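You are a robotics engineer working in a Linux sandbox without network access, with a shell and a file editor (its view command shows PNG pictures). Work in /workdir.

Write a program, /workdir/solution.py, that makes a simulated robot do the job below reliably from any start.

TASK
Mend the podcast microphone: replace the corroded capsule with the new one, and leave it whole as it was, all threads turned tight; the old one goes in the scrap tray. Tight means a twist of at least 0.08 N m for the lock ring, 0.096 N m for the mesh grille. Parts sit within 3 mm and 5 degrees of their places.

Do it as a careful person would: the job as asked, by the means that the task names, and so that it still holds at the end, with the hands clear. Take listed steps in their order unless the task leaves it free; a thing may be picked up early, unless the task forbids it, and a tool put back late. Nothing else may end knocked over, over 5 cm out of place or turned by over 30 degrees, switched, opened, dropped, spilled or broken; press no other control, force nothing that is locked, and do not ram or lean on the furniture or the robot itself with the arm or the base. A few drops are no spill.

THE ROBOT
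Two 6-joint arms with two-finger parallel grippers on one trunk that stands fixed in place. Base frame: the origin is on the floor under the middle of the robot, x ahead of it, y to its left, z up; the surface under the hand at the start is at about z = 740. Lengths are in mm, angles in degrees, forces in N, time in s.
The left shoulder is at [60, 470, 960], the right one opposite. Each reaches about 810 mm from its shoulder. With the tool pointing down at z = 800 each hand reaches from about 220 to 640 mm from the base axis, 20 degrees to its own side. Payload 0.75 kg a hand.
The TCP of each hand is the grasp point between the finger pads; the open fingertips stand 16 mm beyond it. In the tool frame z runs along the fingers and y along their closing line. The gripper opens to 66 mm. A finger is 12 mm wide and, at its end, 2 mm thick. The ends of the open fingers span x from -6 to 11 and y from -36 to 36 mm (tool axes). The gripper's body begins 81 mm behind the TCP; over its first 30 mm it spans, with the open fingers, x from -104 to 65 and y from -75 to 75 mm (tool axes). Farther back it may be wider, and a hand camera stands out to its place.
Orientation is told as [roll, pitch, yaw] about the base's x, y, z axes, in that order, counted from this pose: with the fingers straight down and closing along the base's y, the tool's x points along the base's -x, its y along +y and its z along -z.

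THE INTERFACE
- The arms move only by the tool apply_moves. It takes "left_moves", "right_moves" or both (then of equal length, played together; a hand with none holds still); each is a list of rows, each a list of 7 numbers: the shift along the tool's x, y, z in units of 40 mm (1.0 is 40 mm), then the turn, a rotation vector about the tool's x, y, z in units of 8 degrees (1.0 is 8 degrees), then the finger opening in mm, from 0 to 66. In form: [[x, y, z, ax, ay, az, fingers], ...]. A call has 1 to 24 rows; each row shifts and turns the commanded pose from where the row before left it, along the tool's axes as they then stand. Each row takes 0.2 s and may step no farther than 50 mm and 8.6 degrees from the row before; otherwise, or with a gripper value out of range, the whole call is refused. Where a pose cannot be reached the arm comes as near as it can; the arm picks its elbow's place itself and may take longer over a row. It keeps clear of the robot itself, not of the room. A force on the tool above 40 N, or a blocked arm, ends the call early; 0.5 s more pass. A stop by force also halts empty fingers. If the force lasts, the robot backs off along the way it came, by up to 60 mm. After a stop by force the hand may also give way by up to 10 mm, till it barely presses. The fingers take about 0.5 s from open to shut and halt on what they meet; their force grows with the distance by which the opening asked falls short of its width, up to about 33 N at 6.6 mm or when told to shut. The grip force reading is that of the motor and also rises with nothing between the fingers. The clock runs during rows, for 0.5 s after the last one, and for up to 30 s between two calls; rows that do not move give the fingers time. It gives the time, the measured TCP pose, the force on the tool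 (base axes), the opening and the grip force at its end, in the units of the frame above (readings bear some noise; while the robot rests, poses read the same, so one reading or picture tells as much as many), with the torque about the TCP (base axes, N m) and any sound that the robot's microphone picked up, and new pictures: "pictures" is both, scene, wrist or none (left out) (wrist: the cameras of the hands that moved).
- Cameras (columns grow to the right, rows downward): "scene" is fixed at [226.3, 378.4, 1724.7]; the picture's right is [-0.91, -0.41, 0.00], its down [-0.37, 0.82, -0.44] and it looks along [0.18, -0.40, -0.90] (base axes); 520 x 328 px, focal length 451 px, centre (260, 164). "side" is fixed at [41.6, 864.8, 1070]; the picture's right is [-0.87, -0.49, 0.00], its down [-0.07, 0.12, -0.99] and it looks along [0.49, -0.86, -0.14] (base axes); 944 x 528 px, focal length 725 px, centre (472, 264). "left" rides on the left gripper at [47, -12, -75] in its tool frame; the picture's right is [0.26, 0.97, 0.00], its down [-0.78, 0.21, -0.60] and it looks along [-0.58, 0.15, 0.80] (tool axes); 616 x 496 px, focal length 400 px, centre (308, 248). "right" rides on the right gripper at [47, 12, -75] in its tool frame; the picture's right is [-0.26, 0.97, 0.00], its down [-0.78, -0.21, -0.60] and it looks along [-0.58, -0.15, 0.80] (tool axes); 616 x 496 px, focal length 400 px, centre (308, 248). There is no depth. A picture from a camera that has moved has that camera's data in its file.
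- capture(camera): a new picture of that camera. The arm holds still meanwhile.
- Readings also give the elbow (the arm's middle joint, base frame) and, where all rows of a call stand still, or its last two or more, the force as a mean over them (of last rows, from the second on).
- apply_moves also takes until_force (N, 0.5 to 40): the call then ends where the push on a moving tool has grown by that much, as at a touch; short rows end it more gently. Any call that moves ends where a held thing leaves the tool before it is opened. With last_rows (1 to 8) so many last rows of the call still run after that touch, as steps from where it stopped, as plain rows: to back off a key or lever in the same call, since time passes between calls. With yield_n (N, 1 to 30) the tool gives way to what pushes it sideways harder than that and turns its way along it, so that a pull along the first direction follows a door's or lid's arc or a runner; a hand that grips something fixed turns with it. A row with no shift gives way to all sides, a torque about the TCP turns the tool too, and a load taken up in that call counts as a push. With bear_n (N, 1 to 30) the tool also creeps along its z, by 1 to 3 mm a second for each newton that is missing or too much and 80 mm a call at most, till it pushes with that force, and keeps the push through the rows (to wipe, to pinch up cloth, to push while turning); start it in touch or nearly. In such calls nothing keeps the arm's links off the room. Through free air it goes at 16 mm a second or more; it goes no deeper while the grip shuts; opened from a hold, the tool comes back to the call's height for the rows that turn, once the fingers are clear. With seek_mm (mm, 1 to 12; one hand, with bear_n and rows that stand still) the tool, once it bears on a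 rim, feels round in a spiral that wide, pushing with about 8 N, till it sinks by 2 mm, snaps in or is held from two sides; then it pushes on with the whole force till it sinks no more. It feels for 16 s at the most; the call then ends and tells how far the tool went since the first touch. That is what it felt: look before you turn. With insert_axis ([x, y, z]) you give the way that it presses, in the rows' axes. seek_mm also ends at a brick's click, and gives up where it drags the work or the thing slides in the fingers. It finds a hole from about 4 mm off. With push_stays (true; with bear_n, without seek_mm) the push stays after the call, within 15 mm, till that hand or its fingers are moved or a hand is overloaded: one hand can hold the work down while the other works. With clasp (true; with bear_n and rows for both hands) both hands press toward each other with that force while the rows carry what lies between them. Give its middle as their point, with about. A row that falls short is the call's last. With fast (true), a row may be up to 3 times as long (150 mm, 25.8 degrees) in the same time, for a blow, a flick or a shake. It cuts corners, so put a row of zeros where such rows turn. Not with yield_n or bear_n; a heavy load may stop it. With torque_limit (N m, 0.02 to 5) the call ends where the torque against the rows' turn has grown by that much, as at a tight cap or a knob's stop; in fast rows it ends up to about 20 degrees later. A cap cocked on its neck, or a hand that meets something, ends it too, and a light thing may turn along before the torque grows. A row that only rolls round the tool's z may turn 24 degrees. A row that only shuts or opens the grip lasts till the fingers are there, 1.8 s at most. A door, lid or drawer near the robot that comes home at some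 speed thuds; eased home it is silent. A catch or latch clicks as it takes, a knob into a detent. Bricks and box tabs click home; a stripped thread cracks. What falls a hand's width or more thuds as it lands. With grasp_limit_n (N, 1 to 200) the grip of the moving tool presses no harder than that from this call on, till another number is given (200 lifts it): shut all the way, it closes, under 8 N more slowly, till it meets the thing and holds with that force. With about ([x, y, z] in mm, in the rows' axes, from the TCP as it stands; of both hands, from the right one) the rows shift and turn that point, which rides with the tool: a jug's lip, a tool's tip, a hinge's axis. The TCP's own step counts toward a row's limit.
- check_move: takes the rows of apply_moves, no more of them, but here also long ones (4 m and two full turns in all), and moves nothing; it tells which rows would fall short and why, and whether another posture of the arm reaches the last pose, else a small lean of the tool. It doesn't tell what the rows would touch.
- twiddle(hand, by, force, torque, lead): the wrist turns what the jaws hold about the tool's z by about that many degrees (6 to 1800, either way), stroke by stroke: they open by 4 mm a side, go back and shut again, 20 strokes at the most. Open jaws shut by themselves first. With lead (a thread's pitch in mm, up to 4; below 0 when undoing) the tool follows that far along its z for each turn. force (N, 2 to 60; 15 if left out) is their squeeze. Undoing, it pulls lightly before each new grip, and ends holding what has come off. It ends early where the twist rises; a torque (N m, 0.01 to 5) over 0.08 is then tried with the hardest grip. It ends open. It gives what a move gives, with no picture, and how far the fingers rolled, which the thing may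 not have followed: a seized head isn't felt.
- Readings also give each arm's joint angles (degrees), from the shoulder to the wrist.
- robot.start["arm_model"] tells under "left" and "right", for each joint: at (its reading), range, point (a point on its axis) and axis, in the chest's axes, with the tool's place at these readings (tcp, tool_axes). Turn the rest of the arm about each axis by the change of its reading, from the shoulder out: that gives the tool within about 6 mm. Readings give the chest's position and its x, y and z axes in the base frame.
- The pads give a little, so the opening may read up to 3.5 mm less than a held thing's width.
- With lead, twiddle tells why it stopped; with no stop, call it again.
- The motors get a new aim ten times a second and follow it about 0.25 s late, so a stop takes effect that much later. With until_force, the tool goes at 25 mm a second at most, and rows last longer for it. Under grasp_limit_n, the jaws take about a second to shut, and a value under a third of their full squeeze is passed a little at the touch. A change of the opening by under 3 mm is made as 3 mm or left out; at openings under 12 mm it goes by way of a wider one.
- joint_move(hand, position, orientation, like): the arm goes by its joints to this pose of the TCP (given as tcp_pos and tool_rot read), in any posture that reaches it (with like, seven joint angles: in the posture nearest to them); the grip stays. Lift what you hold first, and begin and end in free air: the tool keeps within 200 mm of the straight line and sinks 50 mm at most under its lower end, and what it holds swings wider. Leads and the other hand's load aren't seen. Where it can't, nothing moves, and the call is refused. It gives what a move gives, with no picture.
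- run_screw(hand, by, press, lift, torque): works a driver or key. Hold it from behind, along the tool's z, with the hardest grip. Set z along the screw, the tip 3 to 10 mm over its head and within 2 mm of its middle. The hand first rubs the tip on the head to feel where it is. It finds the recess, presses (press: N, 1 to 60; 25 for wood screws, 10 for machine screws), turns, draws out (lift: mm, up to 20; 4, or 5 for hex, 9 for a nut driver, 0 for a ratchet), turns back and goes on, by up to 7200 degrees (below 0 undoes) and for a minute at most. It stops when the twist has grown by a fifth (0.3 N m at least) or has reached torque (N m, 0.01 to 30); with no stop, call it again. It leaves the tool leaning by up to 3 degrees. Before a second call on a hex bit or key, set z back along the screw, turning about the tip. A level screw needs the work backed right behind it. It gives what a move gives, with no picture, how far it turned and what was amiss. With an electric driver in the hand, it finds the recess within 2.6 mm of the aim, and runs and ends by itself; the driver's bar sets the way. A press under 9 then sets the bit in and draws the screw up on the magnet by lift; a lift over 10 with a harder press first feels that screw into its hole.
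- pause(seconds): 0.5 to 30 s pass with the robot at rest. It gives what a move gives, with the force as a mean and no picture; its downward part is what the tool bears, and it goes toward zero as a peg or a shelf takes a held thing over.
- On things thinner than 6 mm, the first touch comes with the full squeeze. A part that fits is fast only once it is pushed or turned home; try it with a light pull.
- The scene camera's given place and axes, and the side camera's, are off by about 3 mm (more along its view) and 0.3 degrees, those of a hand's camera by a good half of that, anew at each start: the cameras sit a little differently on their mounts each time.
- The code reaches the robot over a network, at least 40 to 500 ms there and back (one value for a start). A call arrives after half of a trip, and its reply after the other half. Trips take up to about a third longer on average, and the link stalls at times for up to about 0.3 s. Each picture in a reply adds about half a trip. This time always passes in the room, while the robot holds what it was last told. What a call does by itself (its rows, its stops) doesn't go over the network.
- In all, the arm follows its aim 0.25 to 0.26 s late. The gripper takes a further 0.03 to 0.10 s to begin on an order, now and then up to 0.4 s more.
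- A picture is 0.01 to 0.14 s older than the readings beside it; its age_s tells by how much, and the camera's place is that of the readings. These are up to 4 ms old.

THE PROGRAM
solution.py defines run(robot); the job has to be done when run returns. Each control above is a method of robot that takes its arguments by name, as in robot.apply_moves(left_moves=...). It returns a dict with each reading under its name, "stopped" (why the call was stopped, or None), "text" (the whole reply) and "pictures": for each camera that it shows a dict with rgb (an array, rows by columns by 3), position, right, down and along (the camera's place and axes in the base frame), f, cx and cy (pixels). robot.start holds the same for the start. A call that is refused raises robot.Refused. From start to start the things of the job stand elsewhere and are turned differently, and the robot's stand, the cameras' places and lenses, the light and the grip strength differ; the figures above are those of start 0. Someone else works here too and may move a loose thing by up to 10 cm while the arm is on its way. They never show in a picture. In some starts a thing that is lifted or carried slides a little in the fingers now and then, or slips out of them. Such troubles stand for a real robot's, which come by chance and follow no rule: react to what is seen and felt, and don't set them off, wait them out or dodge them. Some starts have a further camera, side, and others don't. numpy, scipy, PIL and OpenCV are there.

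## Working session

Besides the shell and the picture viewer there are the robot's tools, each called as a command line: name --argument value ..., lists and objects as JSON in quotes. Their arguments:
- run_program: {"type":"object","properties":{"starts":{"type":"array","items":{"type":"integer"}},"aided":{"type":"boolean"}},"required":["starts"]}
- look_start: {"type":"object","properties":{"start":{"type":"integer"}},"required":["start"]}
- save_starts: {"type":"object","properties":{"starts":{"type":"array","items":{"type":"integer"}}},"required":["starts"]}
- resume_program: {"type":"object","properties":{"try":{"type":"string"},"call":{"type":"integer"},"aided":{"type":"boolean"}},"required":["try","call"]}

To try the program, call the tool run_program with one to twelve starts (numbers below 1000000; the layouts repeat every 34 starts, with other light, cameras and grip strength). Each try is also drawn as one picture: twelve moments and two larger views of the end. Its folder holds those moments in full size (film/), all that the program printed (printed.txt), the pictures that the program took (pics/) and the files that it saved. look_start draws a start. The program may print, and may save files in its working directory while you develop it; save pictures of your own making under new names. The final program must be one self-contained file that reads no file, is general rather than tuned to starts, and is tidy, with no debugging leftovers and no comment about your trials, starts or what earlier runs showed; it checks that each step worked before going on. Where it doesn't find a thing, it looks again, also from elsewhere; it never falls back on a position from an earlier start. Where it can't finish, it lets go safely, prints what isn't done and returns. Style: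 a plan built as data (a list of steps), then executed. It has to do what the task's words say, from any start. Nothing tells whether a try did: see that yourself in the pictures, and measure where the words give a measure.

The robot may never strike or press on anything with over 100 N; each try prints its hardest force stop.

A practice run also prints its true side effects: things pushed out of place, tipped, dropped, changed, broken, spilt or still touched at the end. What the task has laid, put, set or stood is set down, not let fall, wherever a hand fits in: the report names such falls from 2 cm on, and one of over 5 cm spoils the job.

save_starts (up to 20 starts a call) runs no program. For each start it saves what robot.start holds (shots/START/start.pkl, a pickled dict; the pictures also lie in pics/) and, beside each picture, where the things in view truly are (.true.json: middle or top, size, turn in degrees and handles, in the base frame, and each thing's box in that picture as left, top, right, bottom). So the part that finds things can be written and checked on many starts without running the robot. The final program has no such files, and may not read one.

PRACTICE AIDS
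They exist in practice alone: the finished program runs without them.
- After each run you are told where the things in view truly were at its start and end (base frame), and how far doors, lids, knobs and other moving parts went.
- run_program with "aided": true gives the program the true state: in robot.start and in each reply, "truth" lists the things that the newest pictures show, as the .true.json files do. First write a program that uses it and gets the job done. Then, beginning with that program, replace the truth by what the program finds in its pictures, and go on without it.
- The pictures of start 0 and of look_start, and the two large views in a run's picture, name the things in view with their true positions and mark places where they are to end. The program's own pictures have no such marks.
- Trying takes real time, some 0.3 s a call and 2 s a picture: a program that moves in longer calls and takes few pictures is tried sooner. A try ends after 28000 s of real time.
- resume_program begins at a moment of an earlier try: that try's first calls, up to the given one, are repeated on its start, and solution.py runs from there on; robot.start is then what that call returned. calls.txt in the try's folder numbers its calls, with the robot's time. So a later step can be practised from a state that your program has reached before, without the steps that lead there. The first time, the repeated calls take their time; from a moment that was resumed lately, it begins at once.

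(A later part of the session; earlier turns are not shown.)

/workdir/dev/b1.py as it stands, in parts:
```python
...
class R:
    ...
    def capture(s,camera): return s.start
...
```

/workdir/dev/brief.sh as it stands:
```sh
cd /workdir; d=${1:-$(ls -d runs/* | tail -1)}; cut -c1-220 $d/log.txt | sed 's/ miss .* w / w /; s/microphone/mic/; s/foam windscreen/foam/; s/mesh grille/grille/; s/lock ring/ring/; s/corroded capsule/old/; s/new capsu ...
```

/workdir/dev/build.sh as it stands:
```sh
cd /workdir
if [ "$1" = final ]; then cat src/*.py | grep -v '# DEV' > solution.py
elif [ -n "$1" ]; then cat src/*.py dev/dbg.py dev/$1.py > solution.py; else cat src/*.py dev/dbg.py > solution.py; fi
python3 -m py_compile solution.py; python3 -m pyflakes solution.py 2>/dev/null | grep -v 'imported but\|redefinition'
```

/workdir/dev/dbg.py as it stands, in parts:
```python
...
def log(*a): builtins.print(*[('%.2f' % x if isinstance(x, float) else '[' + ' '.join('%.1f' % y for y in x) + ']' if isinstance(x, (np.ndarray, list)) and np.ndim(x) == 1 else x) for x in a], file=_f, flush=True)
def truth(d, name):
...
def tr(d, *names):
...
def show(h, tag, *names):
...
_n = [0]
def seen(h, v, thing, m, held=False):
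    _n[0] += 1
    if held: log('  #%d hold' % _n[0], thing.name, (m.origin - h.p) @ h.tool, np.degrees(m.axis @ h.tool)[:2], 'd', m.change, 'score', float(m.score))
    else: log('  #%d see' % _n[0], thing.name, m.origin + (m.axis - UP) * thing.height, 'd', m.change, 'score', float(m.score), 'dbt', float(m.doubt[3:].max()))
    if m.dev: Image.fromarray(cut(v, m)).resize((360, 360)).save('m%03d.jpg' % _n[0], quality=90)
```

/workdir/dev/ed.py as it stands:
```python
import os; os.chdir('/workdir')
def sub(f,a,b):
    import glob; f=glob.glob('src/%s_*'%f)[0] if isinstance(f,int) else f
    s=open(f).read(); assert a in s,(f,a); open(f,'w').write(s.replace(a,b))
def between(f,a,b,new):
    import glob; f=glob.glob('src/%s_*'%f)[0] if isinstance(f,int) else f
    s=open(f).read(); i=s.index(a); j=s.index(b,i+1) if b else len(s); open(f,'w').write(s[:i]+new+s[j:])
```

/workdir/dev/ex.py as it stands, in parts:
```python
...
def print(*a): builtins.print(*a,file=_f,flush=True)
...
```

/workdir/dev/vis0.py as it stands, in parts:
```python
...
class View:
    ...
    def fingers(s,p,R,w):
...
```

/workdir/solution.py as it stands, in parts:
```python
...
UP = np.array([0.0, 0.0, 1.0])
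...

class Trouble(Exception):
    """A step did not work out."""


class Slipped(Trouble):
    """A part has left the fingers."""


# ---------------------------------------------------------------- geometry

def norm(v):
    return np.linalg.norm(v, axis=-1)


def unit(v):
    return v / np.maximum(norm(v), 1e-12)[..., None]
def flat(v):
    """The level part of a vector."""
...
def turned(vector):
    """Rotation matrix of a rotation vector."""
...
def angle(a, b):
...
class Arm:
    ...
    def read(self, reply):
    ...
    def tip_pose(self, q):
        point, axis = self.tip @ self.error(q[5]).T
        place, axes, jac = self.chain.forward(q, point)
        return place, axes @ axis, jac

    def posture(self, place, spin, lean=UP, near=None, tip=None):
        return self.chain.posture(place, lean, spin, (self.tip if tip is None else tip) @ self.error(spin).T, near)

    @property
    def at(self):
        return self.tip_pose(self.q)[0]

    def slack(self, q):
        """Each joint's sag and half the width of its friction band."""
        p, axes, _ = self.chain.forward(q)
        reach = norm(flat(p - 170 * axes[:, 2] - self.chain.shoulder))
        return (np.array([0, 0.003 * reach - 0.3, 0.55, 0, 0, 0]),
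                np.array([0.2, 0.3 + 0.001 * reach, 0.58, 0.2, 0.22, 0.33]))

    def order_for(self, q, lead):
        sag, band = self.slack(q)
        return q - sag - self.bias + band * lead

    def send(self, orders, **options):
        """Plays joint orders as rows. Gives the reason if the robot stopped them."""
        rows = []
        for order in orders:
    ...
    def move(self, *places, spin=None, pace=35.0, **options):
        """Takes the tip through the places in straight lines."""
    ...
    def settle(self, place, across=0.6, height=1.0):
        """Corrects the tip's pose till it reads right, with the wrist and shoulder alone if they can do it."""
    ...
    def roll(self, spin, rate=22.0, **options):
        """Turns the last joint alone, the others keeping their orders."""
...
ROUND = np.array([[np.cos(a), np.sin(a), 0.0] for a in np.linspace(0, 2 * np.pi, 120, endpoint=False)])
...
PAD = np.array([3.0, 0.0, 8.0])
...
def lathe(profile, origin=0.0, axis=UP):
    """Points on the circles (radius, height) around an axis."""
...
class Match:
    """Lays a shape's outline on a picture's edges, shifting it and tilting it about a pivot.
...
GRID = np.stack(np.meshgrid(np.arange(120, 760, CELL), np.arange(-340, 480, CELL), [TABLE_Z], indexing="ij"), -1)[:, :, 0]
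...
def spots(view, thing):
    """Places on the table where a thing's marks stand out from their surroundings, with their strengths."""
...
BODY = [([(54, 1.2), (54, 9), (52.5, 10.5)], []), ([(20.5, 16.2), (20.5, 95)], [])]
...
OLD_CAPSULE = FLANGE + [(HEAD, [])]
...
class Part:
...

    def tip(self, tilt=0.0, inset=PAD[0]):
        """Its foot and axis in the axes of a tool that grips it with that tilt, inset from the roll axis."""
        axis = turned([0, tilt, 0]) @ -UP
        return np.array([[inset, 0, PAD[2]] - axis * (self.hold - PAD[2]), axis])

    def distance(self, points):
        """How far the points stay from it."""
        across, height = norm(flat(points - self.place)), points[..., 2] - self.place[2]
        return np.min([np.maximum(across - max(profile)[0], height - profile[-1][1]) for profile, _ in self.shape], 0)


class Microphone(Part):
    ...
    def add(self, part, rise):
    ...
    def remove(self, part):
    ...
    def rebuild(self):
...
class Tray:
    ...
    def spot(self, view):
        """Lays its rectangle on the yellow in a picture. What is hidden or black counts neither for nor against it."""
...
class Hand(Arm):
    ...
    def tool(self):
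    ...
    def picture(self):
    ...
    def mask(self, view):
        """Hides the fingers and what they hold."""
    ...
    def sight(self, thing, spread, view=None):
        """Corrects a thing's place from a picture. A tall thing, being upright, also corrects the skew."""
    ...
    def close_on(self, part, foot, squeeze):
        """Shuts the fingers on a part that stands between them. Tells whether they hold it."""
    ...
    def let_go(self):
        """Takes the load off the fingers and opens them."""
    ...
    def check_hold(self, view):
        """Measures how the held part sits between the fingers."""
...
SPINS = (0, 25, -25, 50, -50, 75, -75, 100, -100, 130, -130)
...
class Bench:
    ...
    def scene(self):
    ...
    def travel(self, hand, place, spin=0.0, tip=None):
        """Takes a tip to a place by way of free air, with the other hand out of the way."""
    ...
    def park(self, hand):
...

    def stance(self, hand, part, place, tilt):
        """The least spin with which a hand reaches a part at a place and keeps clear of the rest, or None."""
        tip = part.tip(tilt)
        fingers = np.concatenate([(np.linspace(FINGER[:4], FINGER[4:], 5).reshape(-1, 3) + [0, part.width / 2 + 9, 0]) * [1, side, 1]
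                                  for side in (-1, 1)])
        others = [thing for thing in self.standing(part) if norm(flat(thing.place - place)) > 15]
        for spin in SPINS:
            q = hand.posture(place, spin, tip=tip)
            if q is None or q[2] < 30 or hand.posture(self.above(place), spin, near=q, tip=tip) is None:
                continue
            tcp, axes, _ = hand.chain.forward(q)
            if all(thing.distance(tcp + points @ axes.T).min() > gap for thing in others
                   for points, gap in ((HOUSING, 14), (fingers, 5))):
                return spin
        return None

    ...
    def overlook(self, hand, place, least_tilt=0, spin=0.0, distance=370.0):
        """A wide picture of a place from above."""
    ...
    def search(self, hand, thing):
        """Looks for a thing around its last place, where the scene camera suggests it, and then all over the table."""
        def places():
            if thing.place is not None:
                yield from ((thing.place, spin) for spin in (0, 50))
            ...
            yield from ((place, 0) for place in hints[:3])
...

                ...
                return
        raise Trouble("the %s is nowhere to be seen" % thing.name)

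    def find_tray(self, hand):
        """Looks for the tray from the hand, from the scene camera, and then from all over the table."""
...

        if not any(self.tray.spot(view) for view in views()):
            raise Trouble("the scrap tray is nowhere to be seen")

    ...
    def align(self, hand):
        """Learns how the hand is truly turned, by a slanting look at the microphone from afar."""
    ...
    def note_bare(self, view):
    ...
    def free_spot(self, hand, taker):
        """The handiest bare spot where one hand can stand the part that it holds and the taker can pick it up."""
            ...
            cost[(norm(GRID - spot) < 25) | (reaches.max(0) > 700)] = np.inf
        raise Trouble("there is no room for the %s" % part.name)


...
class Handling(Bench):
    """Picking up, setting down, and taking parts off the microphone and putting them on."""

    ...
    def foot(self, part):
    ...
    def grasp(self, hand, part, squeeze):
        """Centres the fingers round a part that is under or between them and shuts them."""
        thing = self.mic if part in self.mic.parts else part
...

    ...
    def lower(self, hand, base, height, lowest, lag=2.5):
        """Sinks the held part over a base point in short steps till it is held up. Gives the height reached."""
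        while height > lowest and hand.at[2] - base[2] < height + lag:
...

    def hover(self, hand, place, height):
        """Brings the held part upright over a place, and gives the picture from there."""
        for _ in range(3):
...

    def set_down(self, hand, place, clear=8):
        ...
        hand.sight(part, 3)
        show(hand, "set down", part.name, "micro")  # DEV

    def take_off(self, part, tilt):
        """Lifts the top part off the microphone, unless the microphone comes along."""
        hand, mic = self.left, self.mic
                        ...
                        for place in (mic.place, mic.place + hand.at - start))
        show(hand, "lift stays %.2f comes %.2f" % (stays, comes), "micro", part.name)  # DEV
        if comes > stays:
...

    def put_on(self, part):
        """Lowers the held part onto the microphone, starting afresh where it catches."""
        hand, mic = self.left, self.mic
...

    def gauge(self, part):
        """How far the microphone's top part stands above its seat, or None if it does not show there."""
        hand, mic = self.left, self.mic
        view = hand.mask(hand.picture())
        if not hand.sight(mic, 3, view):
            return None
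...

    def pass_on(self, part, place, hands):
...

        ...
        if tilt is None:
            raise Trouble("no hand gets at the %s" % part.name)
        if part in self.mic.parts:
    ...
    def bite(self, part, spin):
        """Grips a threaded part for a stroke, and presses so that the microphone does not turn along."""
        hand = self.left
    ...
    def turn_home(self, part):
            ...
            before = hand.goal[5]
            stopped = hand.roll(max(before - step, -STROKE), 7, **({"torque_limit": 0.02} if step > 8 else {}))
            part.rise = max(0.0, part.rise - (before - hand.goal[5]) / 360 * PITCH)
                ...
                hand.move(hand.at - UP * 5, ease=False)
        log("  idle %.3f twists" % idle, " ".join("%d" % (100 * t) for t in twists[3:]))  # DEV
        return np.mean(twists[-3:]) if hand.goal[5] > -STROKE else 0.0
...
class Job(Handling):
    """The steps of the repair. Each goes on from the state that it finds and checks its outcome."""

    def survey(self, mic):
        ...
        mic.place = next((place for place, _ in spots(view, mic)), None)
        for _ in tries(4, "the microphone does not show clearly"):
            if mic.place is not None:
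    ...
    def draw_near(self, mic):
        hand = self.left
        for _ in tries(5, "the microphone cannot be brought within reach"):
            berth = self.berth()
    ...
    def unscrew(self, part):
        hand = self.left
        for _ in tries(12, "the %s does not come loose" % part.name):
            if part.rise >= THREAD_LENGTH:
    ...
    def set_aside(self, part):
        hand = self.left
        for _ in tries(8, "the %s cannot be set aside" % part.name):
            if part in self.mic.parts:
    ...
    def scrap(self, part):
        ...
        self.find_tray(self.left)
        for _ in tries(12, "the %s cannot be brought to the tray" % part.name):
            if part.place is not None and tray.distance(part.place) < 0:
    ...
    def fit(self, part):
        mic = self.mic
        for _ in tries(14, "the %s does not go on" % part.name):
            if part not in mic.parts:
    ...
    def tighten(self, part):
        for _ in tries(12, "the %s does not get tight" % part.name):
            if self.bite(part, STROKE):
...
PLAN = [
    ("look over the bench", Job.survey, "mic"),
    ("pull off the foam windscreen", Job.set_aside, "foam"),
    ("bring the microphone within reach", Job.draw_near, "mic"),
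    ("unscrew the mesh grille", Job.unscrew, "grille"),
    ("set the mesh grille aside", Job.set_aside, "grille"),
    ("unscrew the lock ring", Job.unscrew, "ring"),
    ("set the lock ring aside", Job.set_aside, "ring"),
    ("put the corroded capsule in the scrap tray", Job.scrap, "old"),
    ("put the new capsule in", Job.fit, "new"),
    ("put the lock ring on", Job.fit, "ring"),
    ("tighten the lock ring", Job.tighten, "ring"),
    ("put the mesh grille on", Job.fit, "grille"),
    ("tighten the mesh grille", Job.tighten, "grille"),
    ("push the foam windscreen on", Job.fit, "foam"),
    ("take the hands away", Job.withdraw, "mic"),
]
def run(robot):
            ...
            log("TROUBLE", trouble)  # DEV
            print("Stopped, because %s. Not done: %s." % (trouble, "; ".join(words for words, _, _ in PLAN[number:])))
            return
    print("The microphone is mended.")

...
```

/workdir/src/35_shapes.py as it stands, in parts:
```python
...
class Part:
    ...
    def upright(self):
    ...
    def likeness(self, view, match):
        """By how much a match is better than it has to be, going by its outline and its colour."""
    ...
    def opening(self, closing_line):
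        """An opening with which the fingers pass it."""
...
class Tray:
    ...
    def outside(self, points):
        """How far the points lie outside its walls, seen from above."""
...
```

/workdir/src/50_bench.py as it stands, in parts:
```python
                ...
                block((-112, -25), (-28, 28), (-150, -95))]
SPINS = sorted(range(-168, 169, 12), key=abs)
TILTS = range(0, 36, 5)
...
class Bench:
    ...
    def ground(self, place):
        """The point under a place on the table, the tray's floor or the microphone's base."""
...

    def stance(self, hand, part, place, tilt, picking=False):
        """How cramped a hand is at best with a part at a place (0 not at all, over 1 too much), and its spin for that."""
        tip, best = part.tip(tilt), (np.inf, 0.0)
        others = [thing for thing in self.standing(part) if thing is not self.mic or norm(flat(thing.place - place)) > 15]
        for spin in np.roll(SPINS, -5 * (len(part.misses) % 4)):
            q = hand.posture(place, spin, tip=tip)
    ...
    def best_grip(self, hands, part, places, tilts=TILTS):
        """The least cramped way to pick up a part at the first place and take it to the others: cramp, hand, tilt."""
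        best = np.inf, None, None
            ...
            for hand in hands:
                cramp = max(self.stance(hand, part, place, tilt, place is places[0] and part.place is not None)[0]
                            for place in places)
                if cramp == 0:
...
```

```bash
cd /workdir && cat > /tmp/e.py <<'EOF'
exec(open('/workdir/dev/ed.py').read())
sub(50,'''        for spin in np.roll(SPINS, -5 * (len(part.misses) % 4)):''','''        liked = 36 * (len(part.misses) % 3) if part.upright else 90
        for spin in sorted(SPINS, key=lambda spin: abs(abs(spin) - liked)):''')
sub(50,'SPINS = sorted(range(-168, 169, 12), key=abs)','SPINS = range(168, -169, -12)')
sub(50,'def stance(self, hand, part, place, tilt, picking=False)','def stance(self, hand, part, place, tilt)')
sub(50,'''        tip, best = part.tip(tilt), (np.inf, 0.0)
''','''        tip, best = part.tip(tilt), (np.inf, 0.0)
        picking = part.place is not None and norm(place - part.place) < 15
''')
sub(50,'''self.stance(hand, part, place, tilt, place is places[0] and part.place is not None)[0]
                            for place in places)''','''self.stance(hand, part, place, tilt)[0] for place in places)''')
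sub(50,'The least cramped way to pick up a part at the first place and take it to the others: cramp, hand, tilt.','The least cramped way to carry a part between the places: cramp, hand and tilt.')
between(35,'    def tip(self','    def distance','''    def askew(self, tool, tilt):
        """By how much a tool is turned wrong to grip it where it lies. Only to be righted does it need one way round."""
        if abs(self.axis[2]) > 0.5:
            return 0.0
        off = angle(flat(self.axis), flat(tool @ turned([0, tilt + 90, 0]) @ -UP))
        period = 360 if tilt < 0 else 90 if self.shape is OLD_CAPSULE else 180
        return abs((off + period / 2) % period - period / 2)

    def tip(self, tilt=0.0, inset=PAD[0]):
        """Its target and the vertical, in the axes of a tool that grips it with that tilt."""
        up = turned([0, tilt, 0]) @ -UP
        return np.array([[inset, 0, PAD[2]] - up * self.pad_height, up])

''')
sub(35,'''    @property
    def least_score''','''    @property
    def pad_height(self):
        return max((self.foot(self.axis) + self.axis * self.waist)[2], 10)

    @property
    def headroom(self):
        """How far above their grip the open fingers clear it."""
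        return lathe(self.profile, self.foot(self.axis), self.axis)[:, 2].max() - self.pad_height + 20

    @property
    def least_score''')
sub('dev/dbg.py','held=False):','held=False, rate=False):')
sub('dev/dbg.py',"'dbt', float(m.doubt[3:].max()))","'dbt', float(m.doubt[3:].max()), *(['ax', m.axis] if m.axis[2] < .9 else []), *(['like', float(thing.likeness(v, m))] if rate and m.score > .3 else []))")
EOF
python3 /tmp/e.py
cat > src/60_job.py <<'EOF'
# ---------------------------------------------------------------- handling

THREAD_LENGTH = 3.0
PITCH = 1.0
STROKE = 160.0
HARDEST = 200


class Handling(Bench):
    """Picking up, setting down, and taking parts off the microphone and putting them on."""

    def target(self, part):
        return self.mic.place + UP * (part.seat + part.rise) if part in self.mic.parts else part.target()

    def approach(self, hand, part, tilt, inset=PAD[0]):
        """Brings the open fingers just over a part. Tells whether it is still as it was."""
        thing = self.mic if part in self.mic.parts else part
        before, target = copy.copy(thing), self.target(part)
        self.travel(hand, target + UP * part.headroom, self.stance(hand, part, target, tilt)[1], part.tip(tilt, inset))
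        if not hand.sight(thing, 6):
            part.misses.append(thing.place)
            self.search(hand, thing)
            return False
        if norm(flat(thing.place - before.place)) > 8 or angle(thing.axis, before.axis) > 12:
            return False
        thing.fallen = False
        return True

    def grasp(self, hand, part, squeeze):
        """Centres the fingers round a part that is under or between them and shuts them."""
        thing = self.mic if part in self.mic.parts else part
        hand.opening, target = part.opening(hand.tool[:, 1]), self.target(part)
        if norm(target - hand.at) > 8:
            hand.move(np.r_[target[:2], hand.at[2]], target + UP * 2, pace=8)
        if not hand.sight(thing, 3) or norm(self.target(part) - hand.at) > 12:
            part.misses.append(thing.place)
            return False
        hand.settle(self.target(part), 0.9, 1.3)
        return hand.close_on(part, self.target(part), squeeze)

    def pick(self, hand, part, tilt):
        """Picks a part up. A righting grip goes on to give it a quarter turn toward upright."""
        if hand.lean_doubt > 1:
            self.align(hand)
        if self.approach(hand, part, tilt) and self.grasp(hand, part, part.squeeze):
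            part.place, part.misses = None, []
            hand.move(hand.at + UP * 25, pace=8)
            if tilt == RIGHTING_TILT:
                self.rise(hand)
                turn, part.axis = (90, ROUND[0]) if part.axis[2] < -0.5 else (angle(part.axis, UP), UP)
                hand.tip = part.tip(tilt + turn)
            hand.check_hold(hand.picture())

    def lower(self, hand, base, height, lowest, lag=2.5):
        """Sinks the held part over a base point in short steps till it is held up. Gives the height reached."""
        shift = flat(hand.tip_pose(hand.goal)[0] - base) + 0.6 * flat(base - hand.at)
        while height > lowest and hand.at[2] - base[2] < height + lag:
            height -= 4
            hand.move(base + shift.clip(-3, 3) + UP * height, pace=2, ease=False)
            shift = shift.clip(-3, 3) + 0.5 * flat(base - hand.at)
            log("  down %d" % height, hand.at - base, shift[:2])  # DEV
        return hand.at[2] - base[2]

    def hover(self, hand, place, height):
        """Brings the held part upright over a place, and gives the picture from there."""
        for _ in range(3):
            tip = hand.tip
            self.travel(hand, place + UP * height, self.stance(hand, hand.held, place, hand.tilt)[1])
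            view = hand.picture()
            hand.check_hold(view)
            if angle(tip[1], hand.tip[1]) < 4:
                break
        return hand.mask(view)

    def set_down(self, hand, place, clear=8):
        """Puts the held part down at a place. Keeps hold of it if something is in the way."""
        part = hand.held
        self.hover(hand, place, 36)
        hand.move(place + UP * clear, pace=5, ease=False)
        if self.lower(hand, place, clear, -4 if part.soft else -12) > 11:
            show(hand, "ODD in the way", part.name)  # DEV
            self.bare &= norm(GRID - place) > 30
            return
        part.place, part.fallen = hand.at, not part.upright
        hand.let_go()
        if part.upright and not hand.sight(part, 3):
            part.fallen = True
        show(hand, "set down", part.name, "micro")  # DEV

    def take_off(self, part, tilt):
        """Lifts the top part off the microphone, unless the microphone comes along."""
        hand, mic = self.left, self.mic
        if not (self.approach(hand, part, tilt) and self.grasp(hand, part, part.squeeze)):
            return
        start = hand.at
        mic.remove(part)
        hand.move(start + UP * 12, pace=2)
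        view = hand.mask(hand.picture())
        stays, comes = (Match(view, BODY, place, UP, hand.p, (2, 2, 0.5, 0.3, 0.3)).score
                        for place in (mic.place, mic.place + hand.at - start))
        show(hand, "lift stays %.2f comes %.2f" % (stays, comes), "micro", part.name)  # DEV
        if comes > stays:
            log("ODD comes along")  # DEV
            mic.add(part, part.rise)
            hand.move(start - UP, pace=2)
            hand.let_go()
            part.rise = max(0.0, part.rise - PITCH)
            return
        hand.move(np.r_[start[:2], mic.place[2] + mic.height + 8], pace=3)

    def put_on(self, part):
        """Lowers the held part onto the microphone, starting afresh where it catches."""
        hand, mic = self.left, self.mic
        rise = THREAD_LENGTH if part.tight else 0.0
        rest, before = part.seat + rise, mic.place
        view = self.hover(hand, mic.place + UP * rest, mic.height + 12 - rest)
        if not hand.sight(mic, 3, view) or norm(mic.place - before) > 8:
            self.search(hand, mic)
            return
        height = mic.height + 10
        for attempt in range(10):
            base = mic.place + 0.25 * attempt * ROUND[attempt * 46 % len(ROUND)]
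            hand.settle(base + UP * height, 1.0, 1.5)
            height = self.lower(hand, base, height, rest - 8, 7 if part.soft else 2.5)
            if height < rest + 2:
                mic.add(part, rise)
                hand.let_go()
                show(hand, "put on", part.name, "micro")  # DEV
                return
            show(hand, "CAUGHT", part.name, "micro")  # DEV
            height += 6
            hand.move(base + UP * height, pace=3)
            view = hand.picture()
            hand.check_hold(view)
            hand.sight(mic, 3, hand.mask(view))
        self.set_down(hand, self.free_spot(hand, hand))

    def gauge(self, part, enough):
        """How far the microphone's top part stands above its seat, or None if it does not show there.

        Unless that is little enough, it is measured again from two other sides.
        """
        hand, mic, rises = self.left, self.mic, []
        for spin in (0, 30, -30):
            if spin or norm(hand.at - self.target(part)) > 20:
                self.travel(hand, self.target(part) + UP * part.headroom, spin, part.tip(10))
            view = hand.mask(hand.picture())
            if hand.sight(mic, 3, view):
                match = hand.fit(view, part, self.target(part), 1.0)
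                seen(hand, view, part, match)  # DEV
                log("rise", float(match.origin[2] - mic.place[2] - part.seat))  # DEV
                rises += [match.origin[2] - mic.place[2] - part.seat] if match.score > 0.4 else []
            if min(rises, default=enough) < enough:
                break
        return min(rises, default=None)

    def find_fallen(self, part, near):
        """Finds a part that has come down near a place: on the microphone, or else anywhere and any way up."""
        hand, mic = self.left, self.mic
        if part.upright and norm(flat(near - mic.place)) < 120:
            view = self.overlook(hand, mic.place + UP * 100, least_tilt=15, distance=300)
            hand.sight(mic, 6, view)
            match = max((hand.fit(view, part, mic.place + UP * (part.seat + rise), 2)
                         for rise in range(2, 50 if part.soft else 3, 8)), key=lambda match: match.score)
            seen(hand, view, part, match, rate=True)  # DEV
            if match.score > 0.3 and part.likeness(view, match) > 0.1:
                mic.add(part, match.origin[2] - mic.place[2] - part.seat if part.soft else THREAD_LENGTH * bool(part.tight))
                return
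        part.place, part.fallen = self.ground(near), True
        self.search(hand, part)

    def pass_on(self, part, place, hands):
        """One move toward having a part in one of the hands, gripped so that it can be put at a place.

        Gives that hand once it is so.
        """
        holder = next((hand for hand in self.hands if hand.held is part), None)
        right_way_up = part.upright or part is self.old
        if holder in hands and right_way_up and holder.tilt < 45 and self.stance(holder, part, place, holder.tilt)[0] <= 1:
            return holder
        if holder:
            taker = min(hands, key=lambda hand: norm(place - hand.chain.shoulder))
            self.set_down(holder, self.free_spot(holder, taker))
            return None
        able, start = [self.left] if part in self.mic.parts else self.hands, self.target(part)
        if right_way_up:
            cramp, hand, tilt = self.best_grip([hand for hand in able if hand in hands], part, [start, place])
        else:
            cramp, hand, tilt = self.best_grip(able, part, [start], [RIGHTING_TILT])
        if cramp > 0.75:
            cramp, hand, tilt = self.best_grip(able, part, [start])
        if cramp > 1.5:
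            raise Failure("no hand gets at the %s" % part.name)
        log("way", part.name, hand.name, tilt, "cramp %.2f" % cramp)  # DEV
        if part in self.mic.parts:
            self.take_off(part, tilt)
        else:
            self.pick(hand, part, tilt)
        return None

    def draw_near(self, mic):
        """Brings the microphone where the hand can turn its threads."""
        hand = self.left
        for _ in tries(5, "the microphone cannot be brought within reach"):
            berth = self.berth()
            if norm(berth - mic.place) < 6:
                return
            cramp, _, tilt = self.best_grip([hand], mic, [mic.place, berth])
            if cramp < 1.5 and self.approach(hand, mic, tilt) and self.grasp(hand, mic, mic.squeeze):
                hand.move(hand.at + UP * 14, berth + UP * 14, pace=5)
                show(hand, "carried", "micro")  # DEV
                self.lower(hand, berth, 14, -8)
                mic.place = hand.at
                hand.let_go()
                hand.sight(mic, 5)
                show(hand, "moved", "micro")  # DEV

    def bite(self, part, spin):
        """Grips a threaded part for a stroke, and presses so that the microphone does not turn along."""
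        hand = self.left
        self.draw_near(self.mic)
        hand.tip = part.tip(0, 1.2)
        place, lean, _ = hand.tip_pose(hand.q)
        if (norm(place - self.target(part)) > 8 or angle(lean, UP) > 4) and not self.approach(hand, part, 0, 1.2):
            return False
        hand.roll(spin)
        self.idle_twists.append(abs(hand.twist))
        if not self.grasp(hand, part, HARDEST):
            self.rise(hand)
            return False
        hand.move(hand.at - UP * 5, ease=False)
        return True

    def turn_home(self, part):
        """One tightening stroke, in ever shorter steps till the thread is at its end. Gives the twist reached."""
        hand, idle, twists = self.left, np.median(self.idle_twists), [0.0] * 3
        yaws = []  # DEV
        while hand.goal[5] > -STROKE and np.mean(twists[-2:]) < 0.26 and twists[-1] < 0.3 and np.sum(twists[-16:]) < 2.7:
            step = 2.0 if max(twists[-2:]) > 0.06 else max(8.0, 360 * (part.rise / PITCH - 0.4))
            before = hand.goal[5]
            ran = hand.roll(max(before - step, -STROKE), 7, **({"torque_limit": 0.02} if step > 8 else {}))
            part.rise = max(0.0, part.rise - (before - hand.goal[5]) / 360 * PITCH)
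            twists.append(hand.twist - idle if ran else 0.07)
            yaws.append(yaw(hand, part) if np.mean(twists[-3:]) > 0.09 else "")  # DEV
            if not ran:
                hand.move(hand.at - UP * 5, ease=False)
        log("  idle %.3f twists" % idle, " ".join("%d%s" % (100 * t, y) for t, y in zip(twists[3:], yaws)))  # DEV
        return np.mean(twists[-3:]) if hand.goal[5] > -STROKE else 0.0


# ---------------------------------------------------------------- the steps

class Job(Handling):
    """The steps of the repair. Each goes on from the state that it finds and checks its outcome."""

    def survey(self, mic):
        for hand in self.hands:
            self.park(hand)
            hand.picture()
        view, hand = self.scene(), self.left
        mic.place = next((place for place, _ in spots(view, mic)), None)
        for _ in tries(4, "the microphone does not show clearly"):
            if mic.place is not None:
                self.align(hand)
                self.travel(hand, mic.place + UP * (mic.height + 25) + 30 * unit(flat(hand.p - mic.place)), tip=self.foam.tip(5))
                if hand.sight(mic, 10):
                    break
            self.search(hand, mic)
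        self.align(hand)
        self.tray.spot(view)
        self.note_bare(view)
        for side in (-50, 20):
            toward = turned(UP * side) @ unit(flat(hand.chain.shoulder - mic.place))
            self.note_bare(self.overlook(hand, mic.place + 130 * toward))
        if self.tray.place is None:
            self.find_tray(hand)
        self.search(hand, self.new)

    def unscrew(self, part):
        hand = self.left
        for _ in tries(12, "the %s does not come loose" % part.name):
            if part.rise >= THREAD_LENGTH:
                return
            if self.bite(part, -STROKE):
                hand.roll(STROKE, 12)
                self.idle_twists.append(abs(hand.twist))
                self.mic.add(part, min(THREAD_LENGTH, part.rise + (hand.q[5] + STROKE) / 360 * PITCH))
                hand.let_go()
                show(hand, "undone", "micro", part.name)  # DEV

    def set_aside(self, part):
        hand = self.left
        for _ in tries(12, "the %s cannot be set aside" % part.name):
            if part in self.mic.parts and part.tight:
                self.unscrew(part)
            if part.place is not None and part.upright:
                return
            if self.pass_on(part, self.mic.place + UP * part.seat, [hand]):
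                self.set_down(hand, self.free_spot(hand, hand))

    def scrap(self, part):
        tray = self.tray
        self.find_tray(self.left)
        for _ in tries(14, "the %s cannot be brought to the tray" % part.name):
            if part.place is not None and tray.outside(part.place) < 0:
                return
            hand = self.pass_on(part, tray.place + UP * tray.floor, self.hands)
            if hand:
                self.set_down(hand, tray.place + UP * tray.floor, tray.height)
                self.find_tray(hand)

    def fit(self, part):
        mic, slack = self.mic, 4.0 if part.tight else 2.0
        for _ in tries(16, "the %s does not go on" % part.name):
            if part in mic.parts:
                limit = slack + THREAD_LENGTH * bool(part.tight)
                rise = self.gauge(part, limit)
                if rise is None:
                    log("ODD absent")  # DEV
                    mic.remove(part)
                    self.find_fallen(part, mic.place)
                    rise = part.rise
                if part in mic.parts and rise < limit:
                    return
                log("ODD too high")  # DEV
            if self.pass_on(part, mic.place + UP * part.seat, [self.left]):
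                self.put_on(part)

    def tighten(self, part):
        for _ in tries(16, "the %s does not get tight" % part.name):
            if self.bite(part, STROKE):
                twist = self.turn_home(part)
                self.mic.rebuild()
                self.left.let_go()
                show(self.left, "stroke %.2f left %.2f" % (twist, part.rise), "micro", part.name)  # DEV
                if twist > 1.5 * part.tight:
                    if part.rise < 1.2 or (self.gauge(part, 1.5) or 0.0) < 1.5:
                        return
                    log("ODD binds")  # DEV
                    self.set_aside(part)
                    self.fit(part)

    def withdraw(self, _):
        for hand in self.hands:
            for _ in range(3):
                if hand.held:
                    self.set_down(hand, self.free_spot(hand, hand))
            self.park(hand)

    def release_microphone(self):
        for hand in self.hands:
            if {hand.held, hand.lost} & {self.mic, *self.mic.parts}:
                hand.lost = None
                hand.let_go()
                self.rise(hand)

    def recover(self):
        """Finds what has slipped from the fingers."""
        self.release_microphone()
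        for hand in self.hands:
            if hand.lost:
                show(hand, "SLIPPED", "micro", hand.lost.name)  # DEV
                hand.let_go()
                self.find_fallen(hand.lost, hand.at)
                log("FELL", hand.lost.place, hand.lost.axis, tr(self.robot.capture(camera="left"), hand.lost.name))  # DEV
                hand.lost = None

    def carry_out(self, step, thing):
        """Runs a step, and takes it up again after a mishap."""
        for _ in tries(6, "the work on the %s keeps going wrong" % thing.name):
            try:
                self.recover()
                return step(self, thing)
            except Trouble as trouble:
                log("RETRY", trouble)  # DEV
                print("Trying again, because %s." % trouble)

    def give_up(self):
        try:
            self.release_microphone()
            self.withdraw(self.mic)
        except (Trouble, Failure, self.robot.Refused) as trouble:
            print("The hands are not clear, because %s." % trouble)


PLAN = [
    ("look over the bench", Job.survey, "mic"),
    ("pull off the foam windscreen", Job.set_aside, "foam"),
    ("bring the microphone within reach", Job.draw_near, "mic"),
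    ("unscrew the mesh grille", Job.unscrew, "grille"),
    ("set the mesh grille aside", Job.set_aside, "grille"),
    ("unscrew the lock ring", Job.unscrew, "ring"),
    ("set the lock ring aside", Job.set_aside, "ring"),
    ("put the corroded capsule in the scrap tray", Job.scrap, "old"),
    ("put the new capsule in", Job.fit, "new"),
    ("put the lock ring on", Job.fit, "ring"),
    ("tighten the lock ring", Job.tighten, "ring"),
    ("put the mesh grille on", Job.fit, "grille"),
    ("tighten the mesh grille", Job.tighten, "grille"),
    ("push the foam windscreen on", Job.fit, "foam"),
    ("take the hands away", Job.withdraw, "mic"),
]


def run(robot):
    job = Job(robot)
    for number, (words, step, name) in enumerate(PLAN):
        log("==", words, "t%d" % job.left.reply["time"])  # DEV
        try:
            job.carry_out(step, getattr(job, name))
        except (Failure, robot.Refused) as failure:
            log("TROUBLE", failure)  # DEV
            job.give_up()
            print("Stopped, because %s. Not done: %s." % (failure, "; ".join(words for words, _, _ in PLAN[number:])))
            return
    print("The microphone is mended.")
EOF
cat > /tmp/e.py <<'EOF'
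exec(open('/workdir/dev/ed.py').read())
between(10,'class Trouble','# ------','''class Trouble(Exception):
    """A mishap after which a step can be taken up again."""


class Failure(Exception):
    """The job cannot be finished."""


def tries(count, failure):
    """Runs a loop that many times, and then gives up."""
    yield from range(count)
    raise Failure(failure)


''')
sub(50,'raise Trouble("the %s is nowhere','raise Failure("the %s is nowhere')
sub(50,'raise Trouble("the scrap','raise Failure("the scrap')
sub(50,'raise Trouble("there is no room','raise Failure("there is no room')
open('dev/dbg.py','a').write('''def yaw(h, part):
    if 'truth' not in h.robot.start: return ''
    d = h.robot.capture(camera='left'); a, b = truth(d, part.name), truth(d, 'micro')
    return '(%d,%d)' % ((a['yaw'] - b['yaw']) % 360, b['yaw']) if a and b else ''
''')
open('dev/sum.sh','w').write(r'''cd /workdir; n=$(ls -d runs/* | tail -1 | cut -d/ -f2 | cut -d_ -f1); for d in $(ls -d runs/${1:-$n}_* | sort -V); do echo "## $d $(tail -1 $d/calls.txt)"; sh dev/brief.sh $d | grep -E 'STOPPED|SLIPPED|FELL|CAUGHT|TROUBLE|RETRY|stroke 0\.[0-9]*[1-9]|^rise|ODD|^way.*(right|cramp 0.[1-9]|cramp 1)' | sed 's/; the commanded pose is now the measured one//; s/^\(stroke [0-9.]* left [0-9.]*\) .*/\1/; s/^CAUGHT.* T \([a-z]*\) .*/CAUGHT \1/; s/^STOPPED.*torque.*/tq/' | cut -c1-200 | awk '/^rise|^stroke|^CAUGHT|^way|^tq/{printf "%s; ",$0; next}{print}'; echo; done
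''')
EOF
python3 /tmp/e.py; sh dev/build.sh; wc -l solution.py; grep -n 'hold\b' src/*.py | grep -v check_hold | cut -c1-140
```

```text
1644 solution.py
src/40_hand.py:32:        """Hides the fingers and what they hold."""
src/40_hand.py:87:        """Shuts the fingers on a part that is between them. Tells whether they hold it."""
src/60_job.py:76:        """Puts the held part down at a place. Keeps hold of it if something is in the way."""
```

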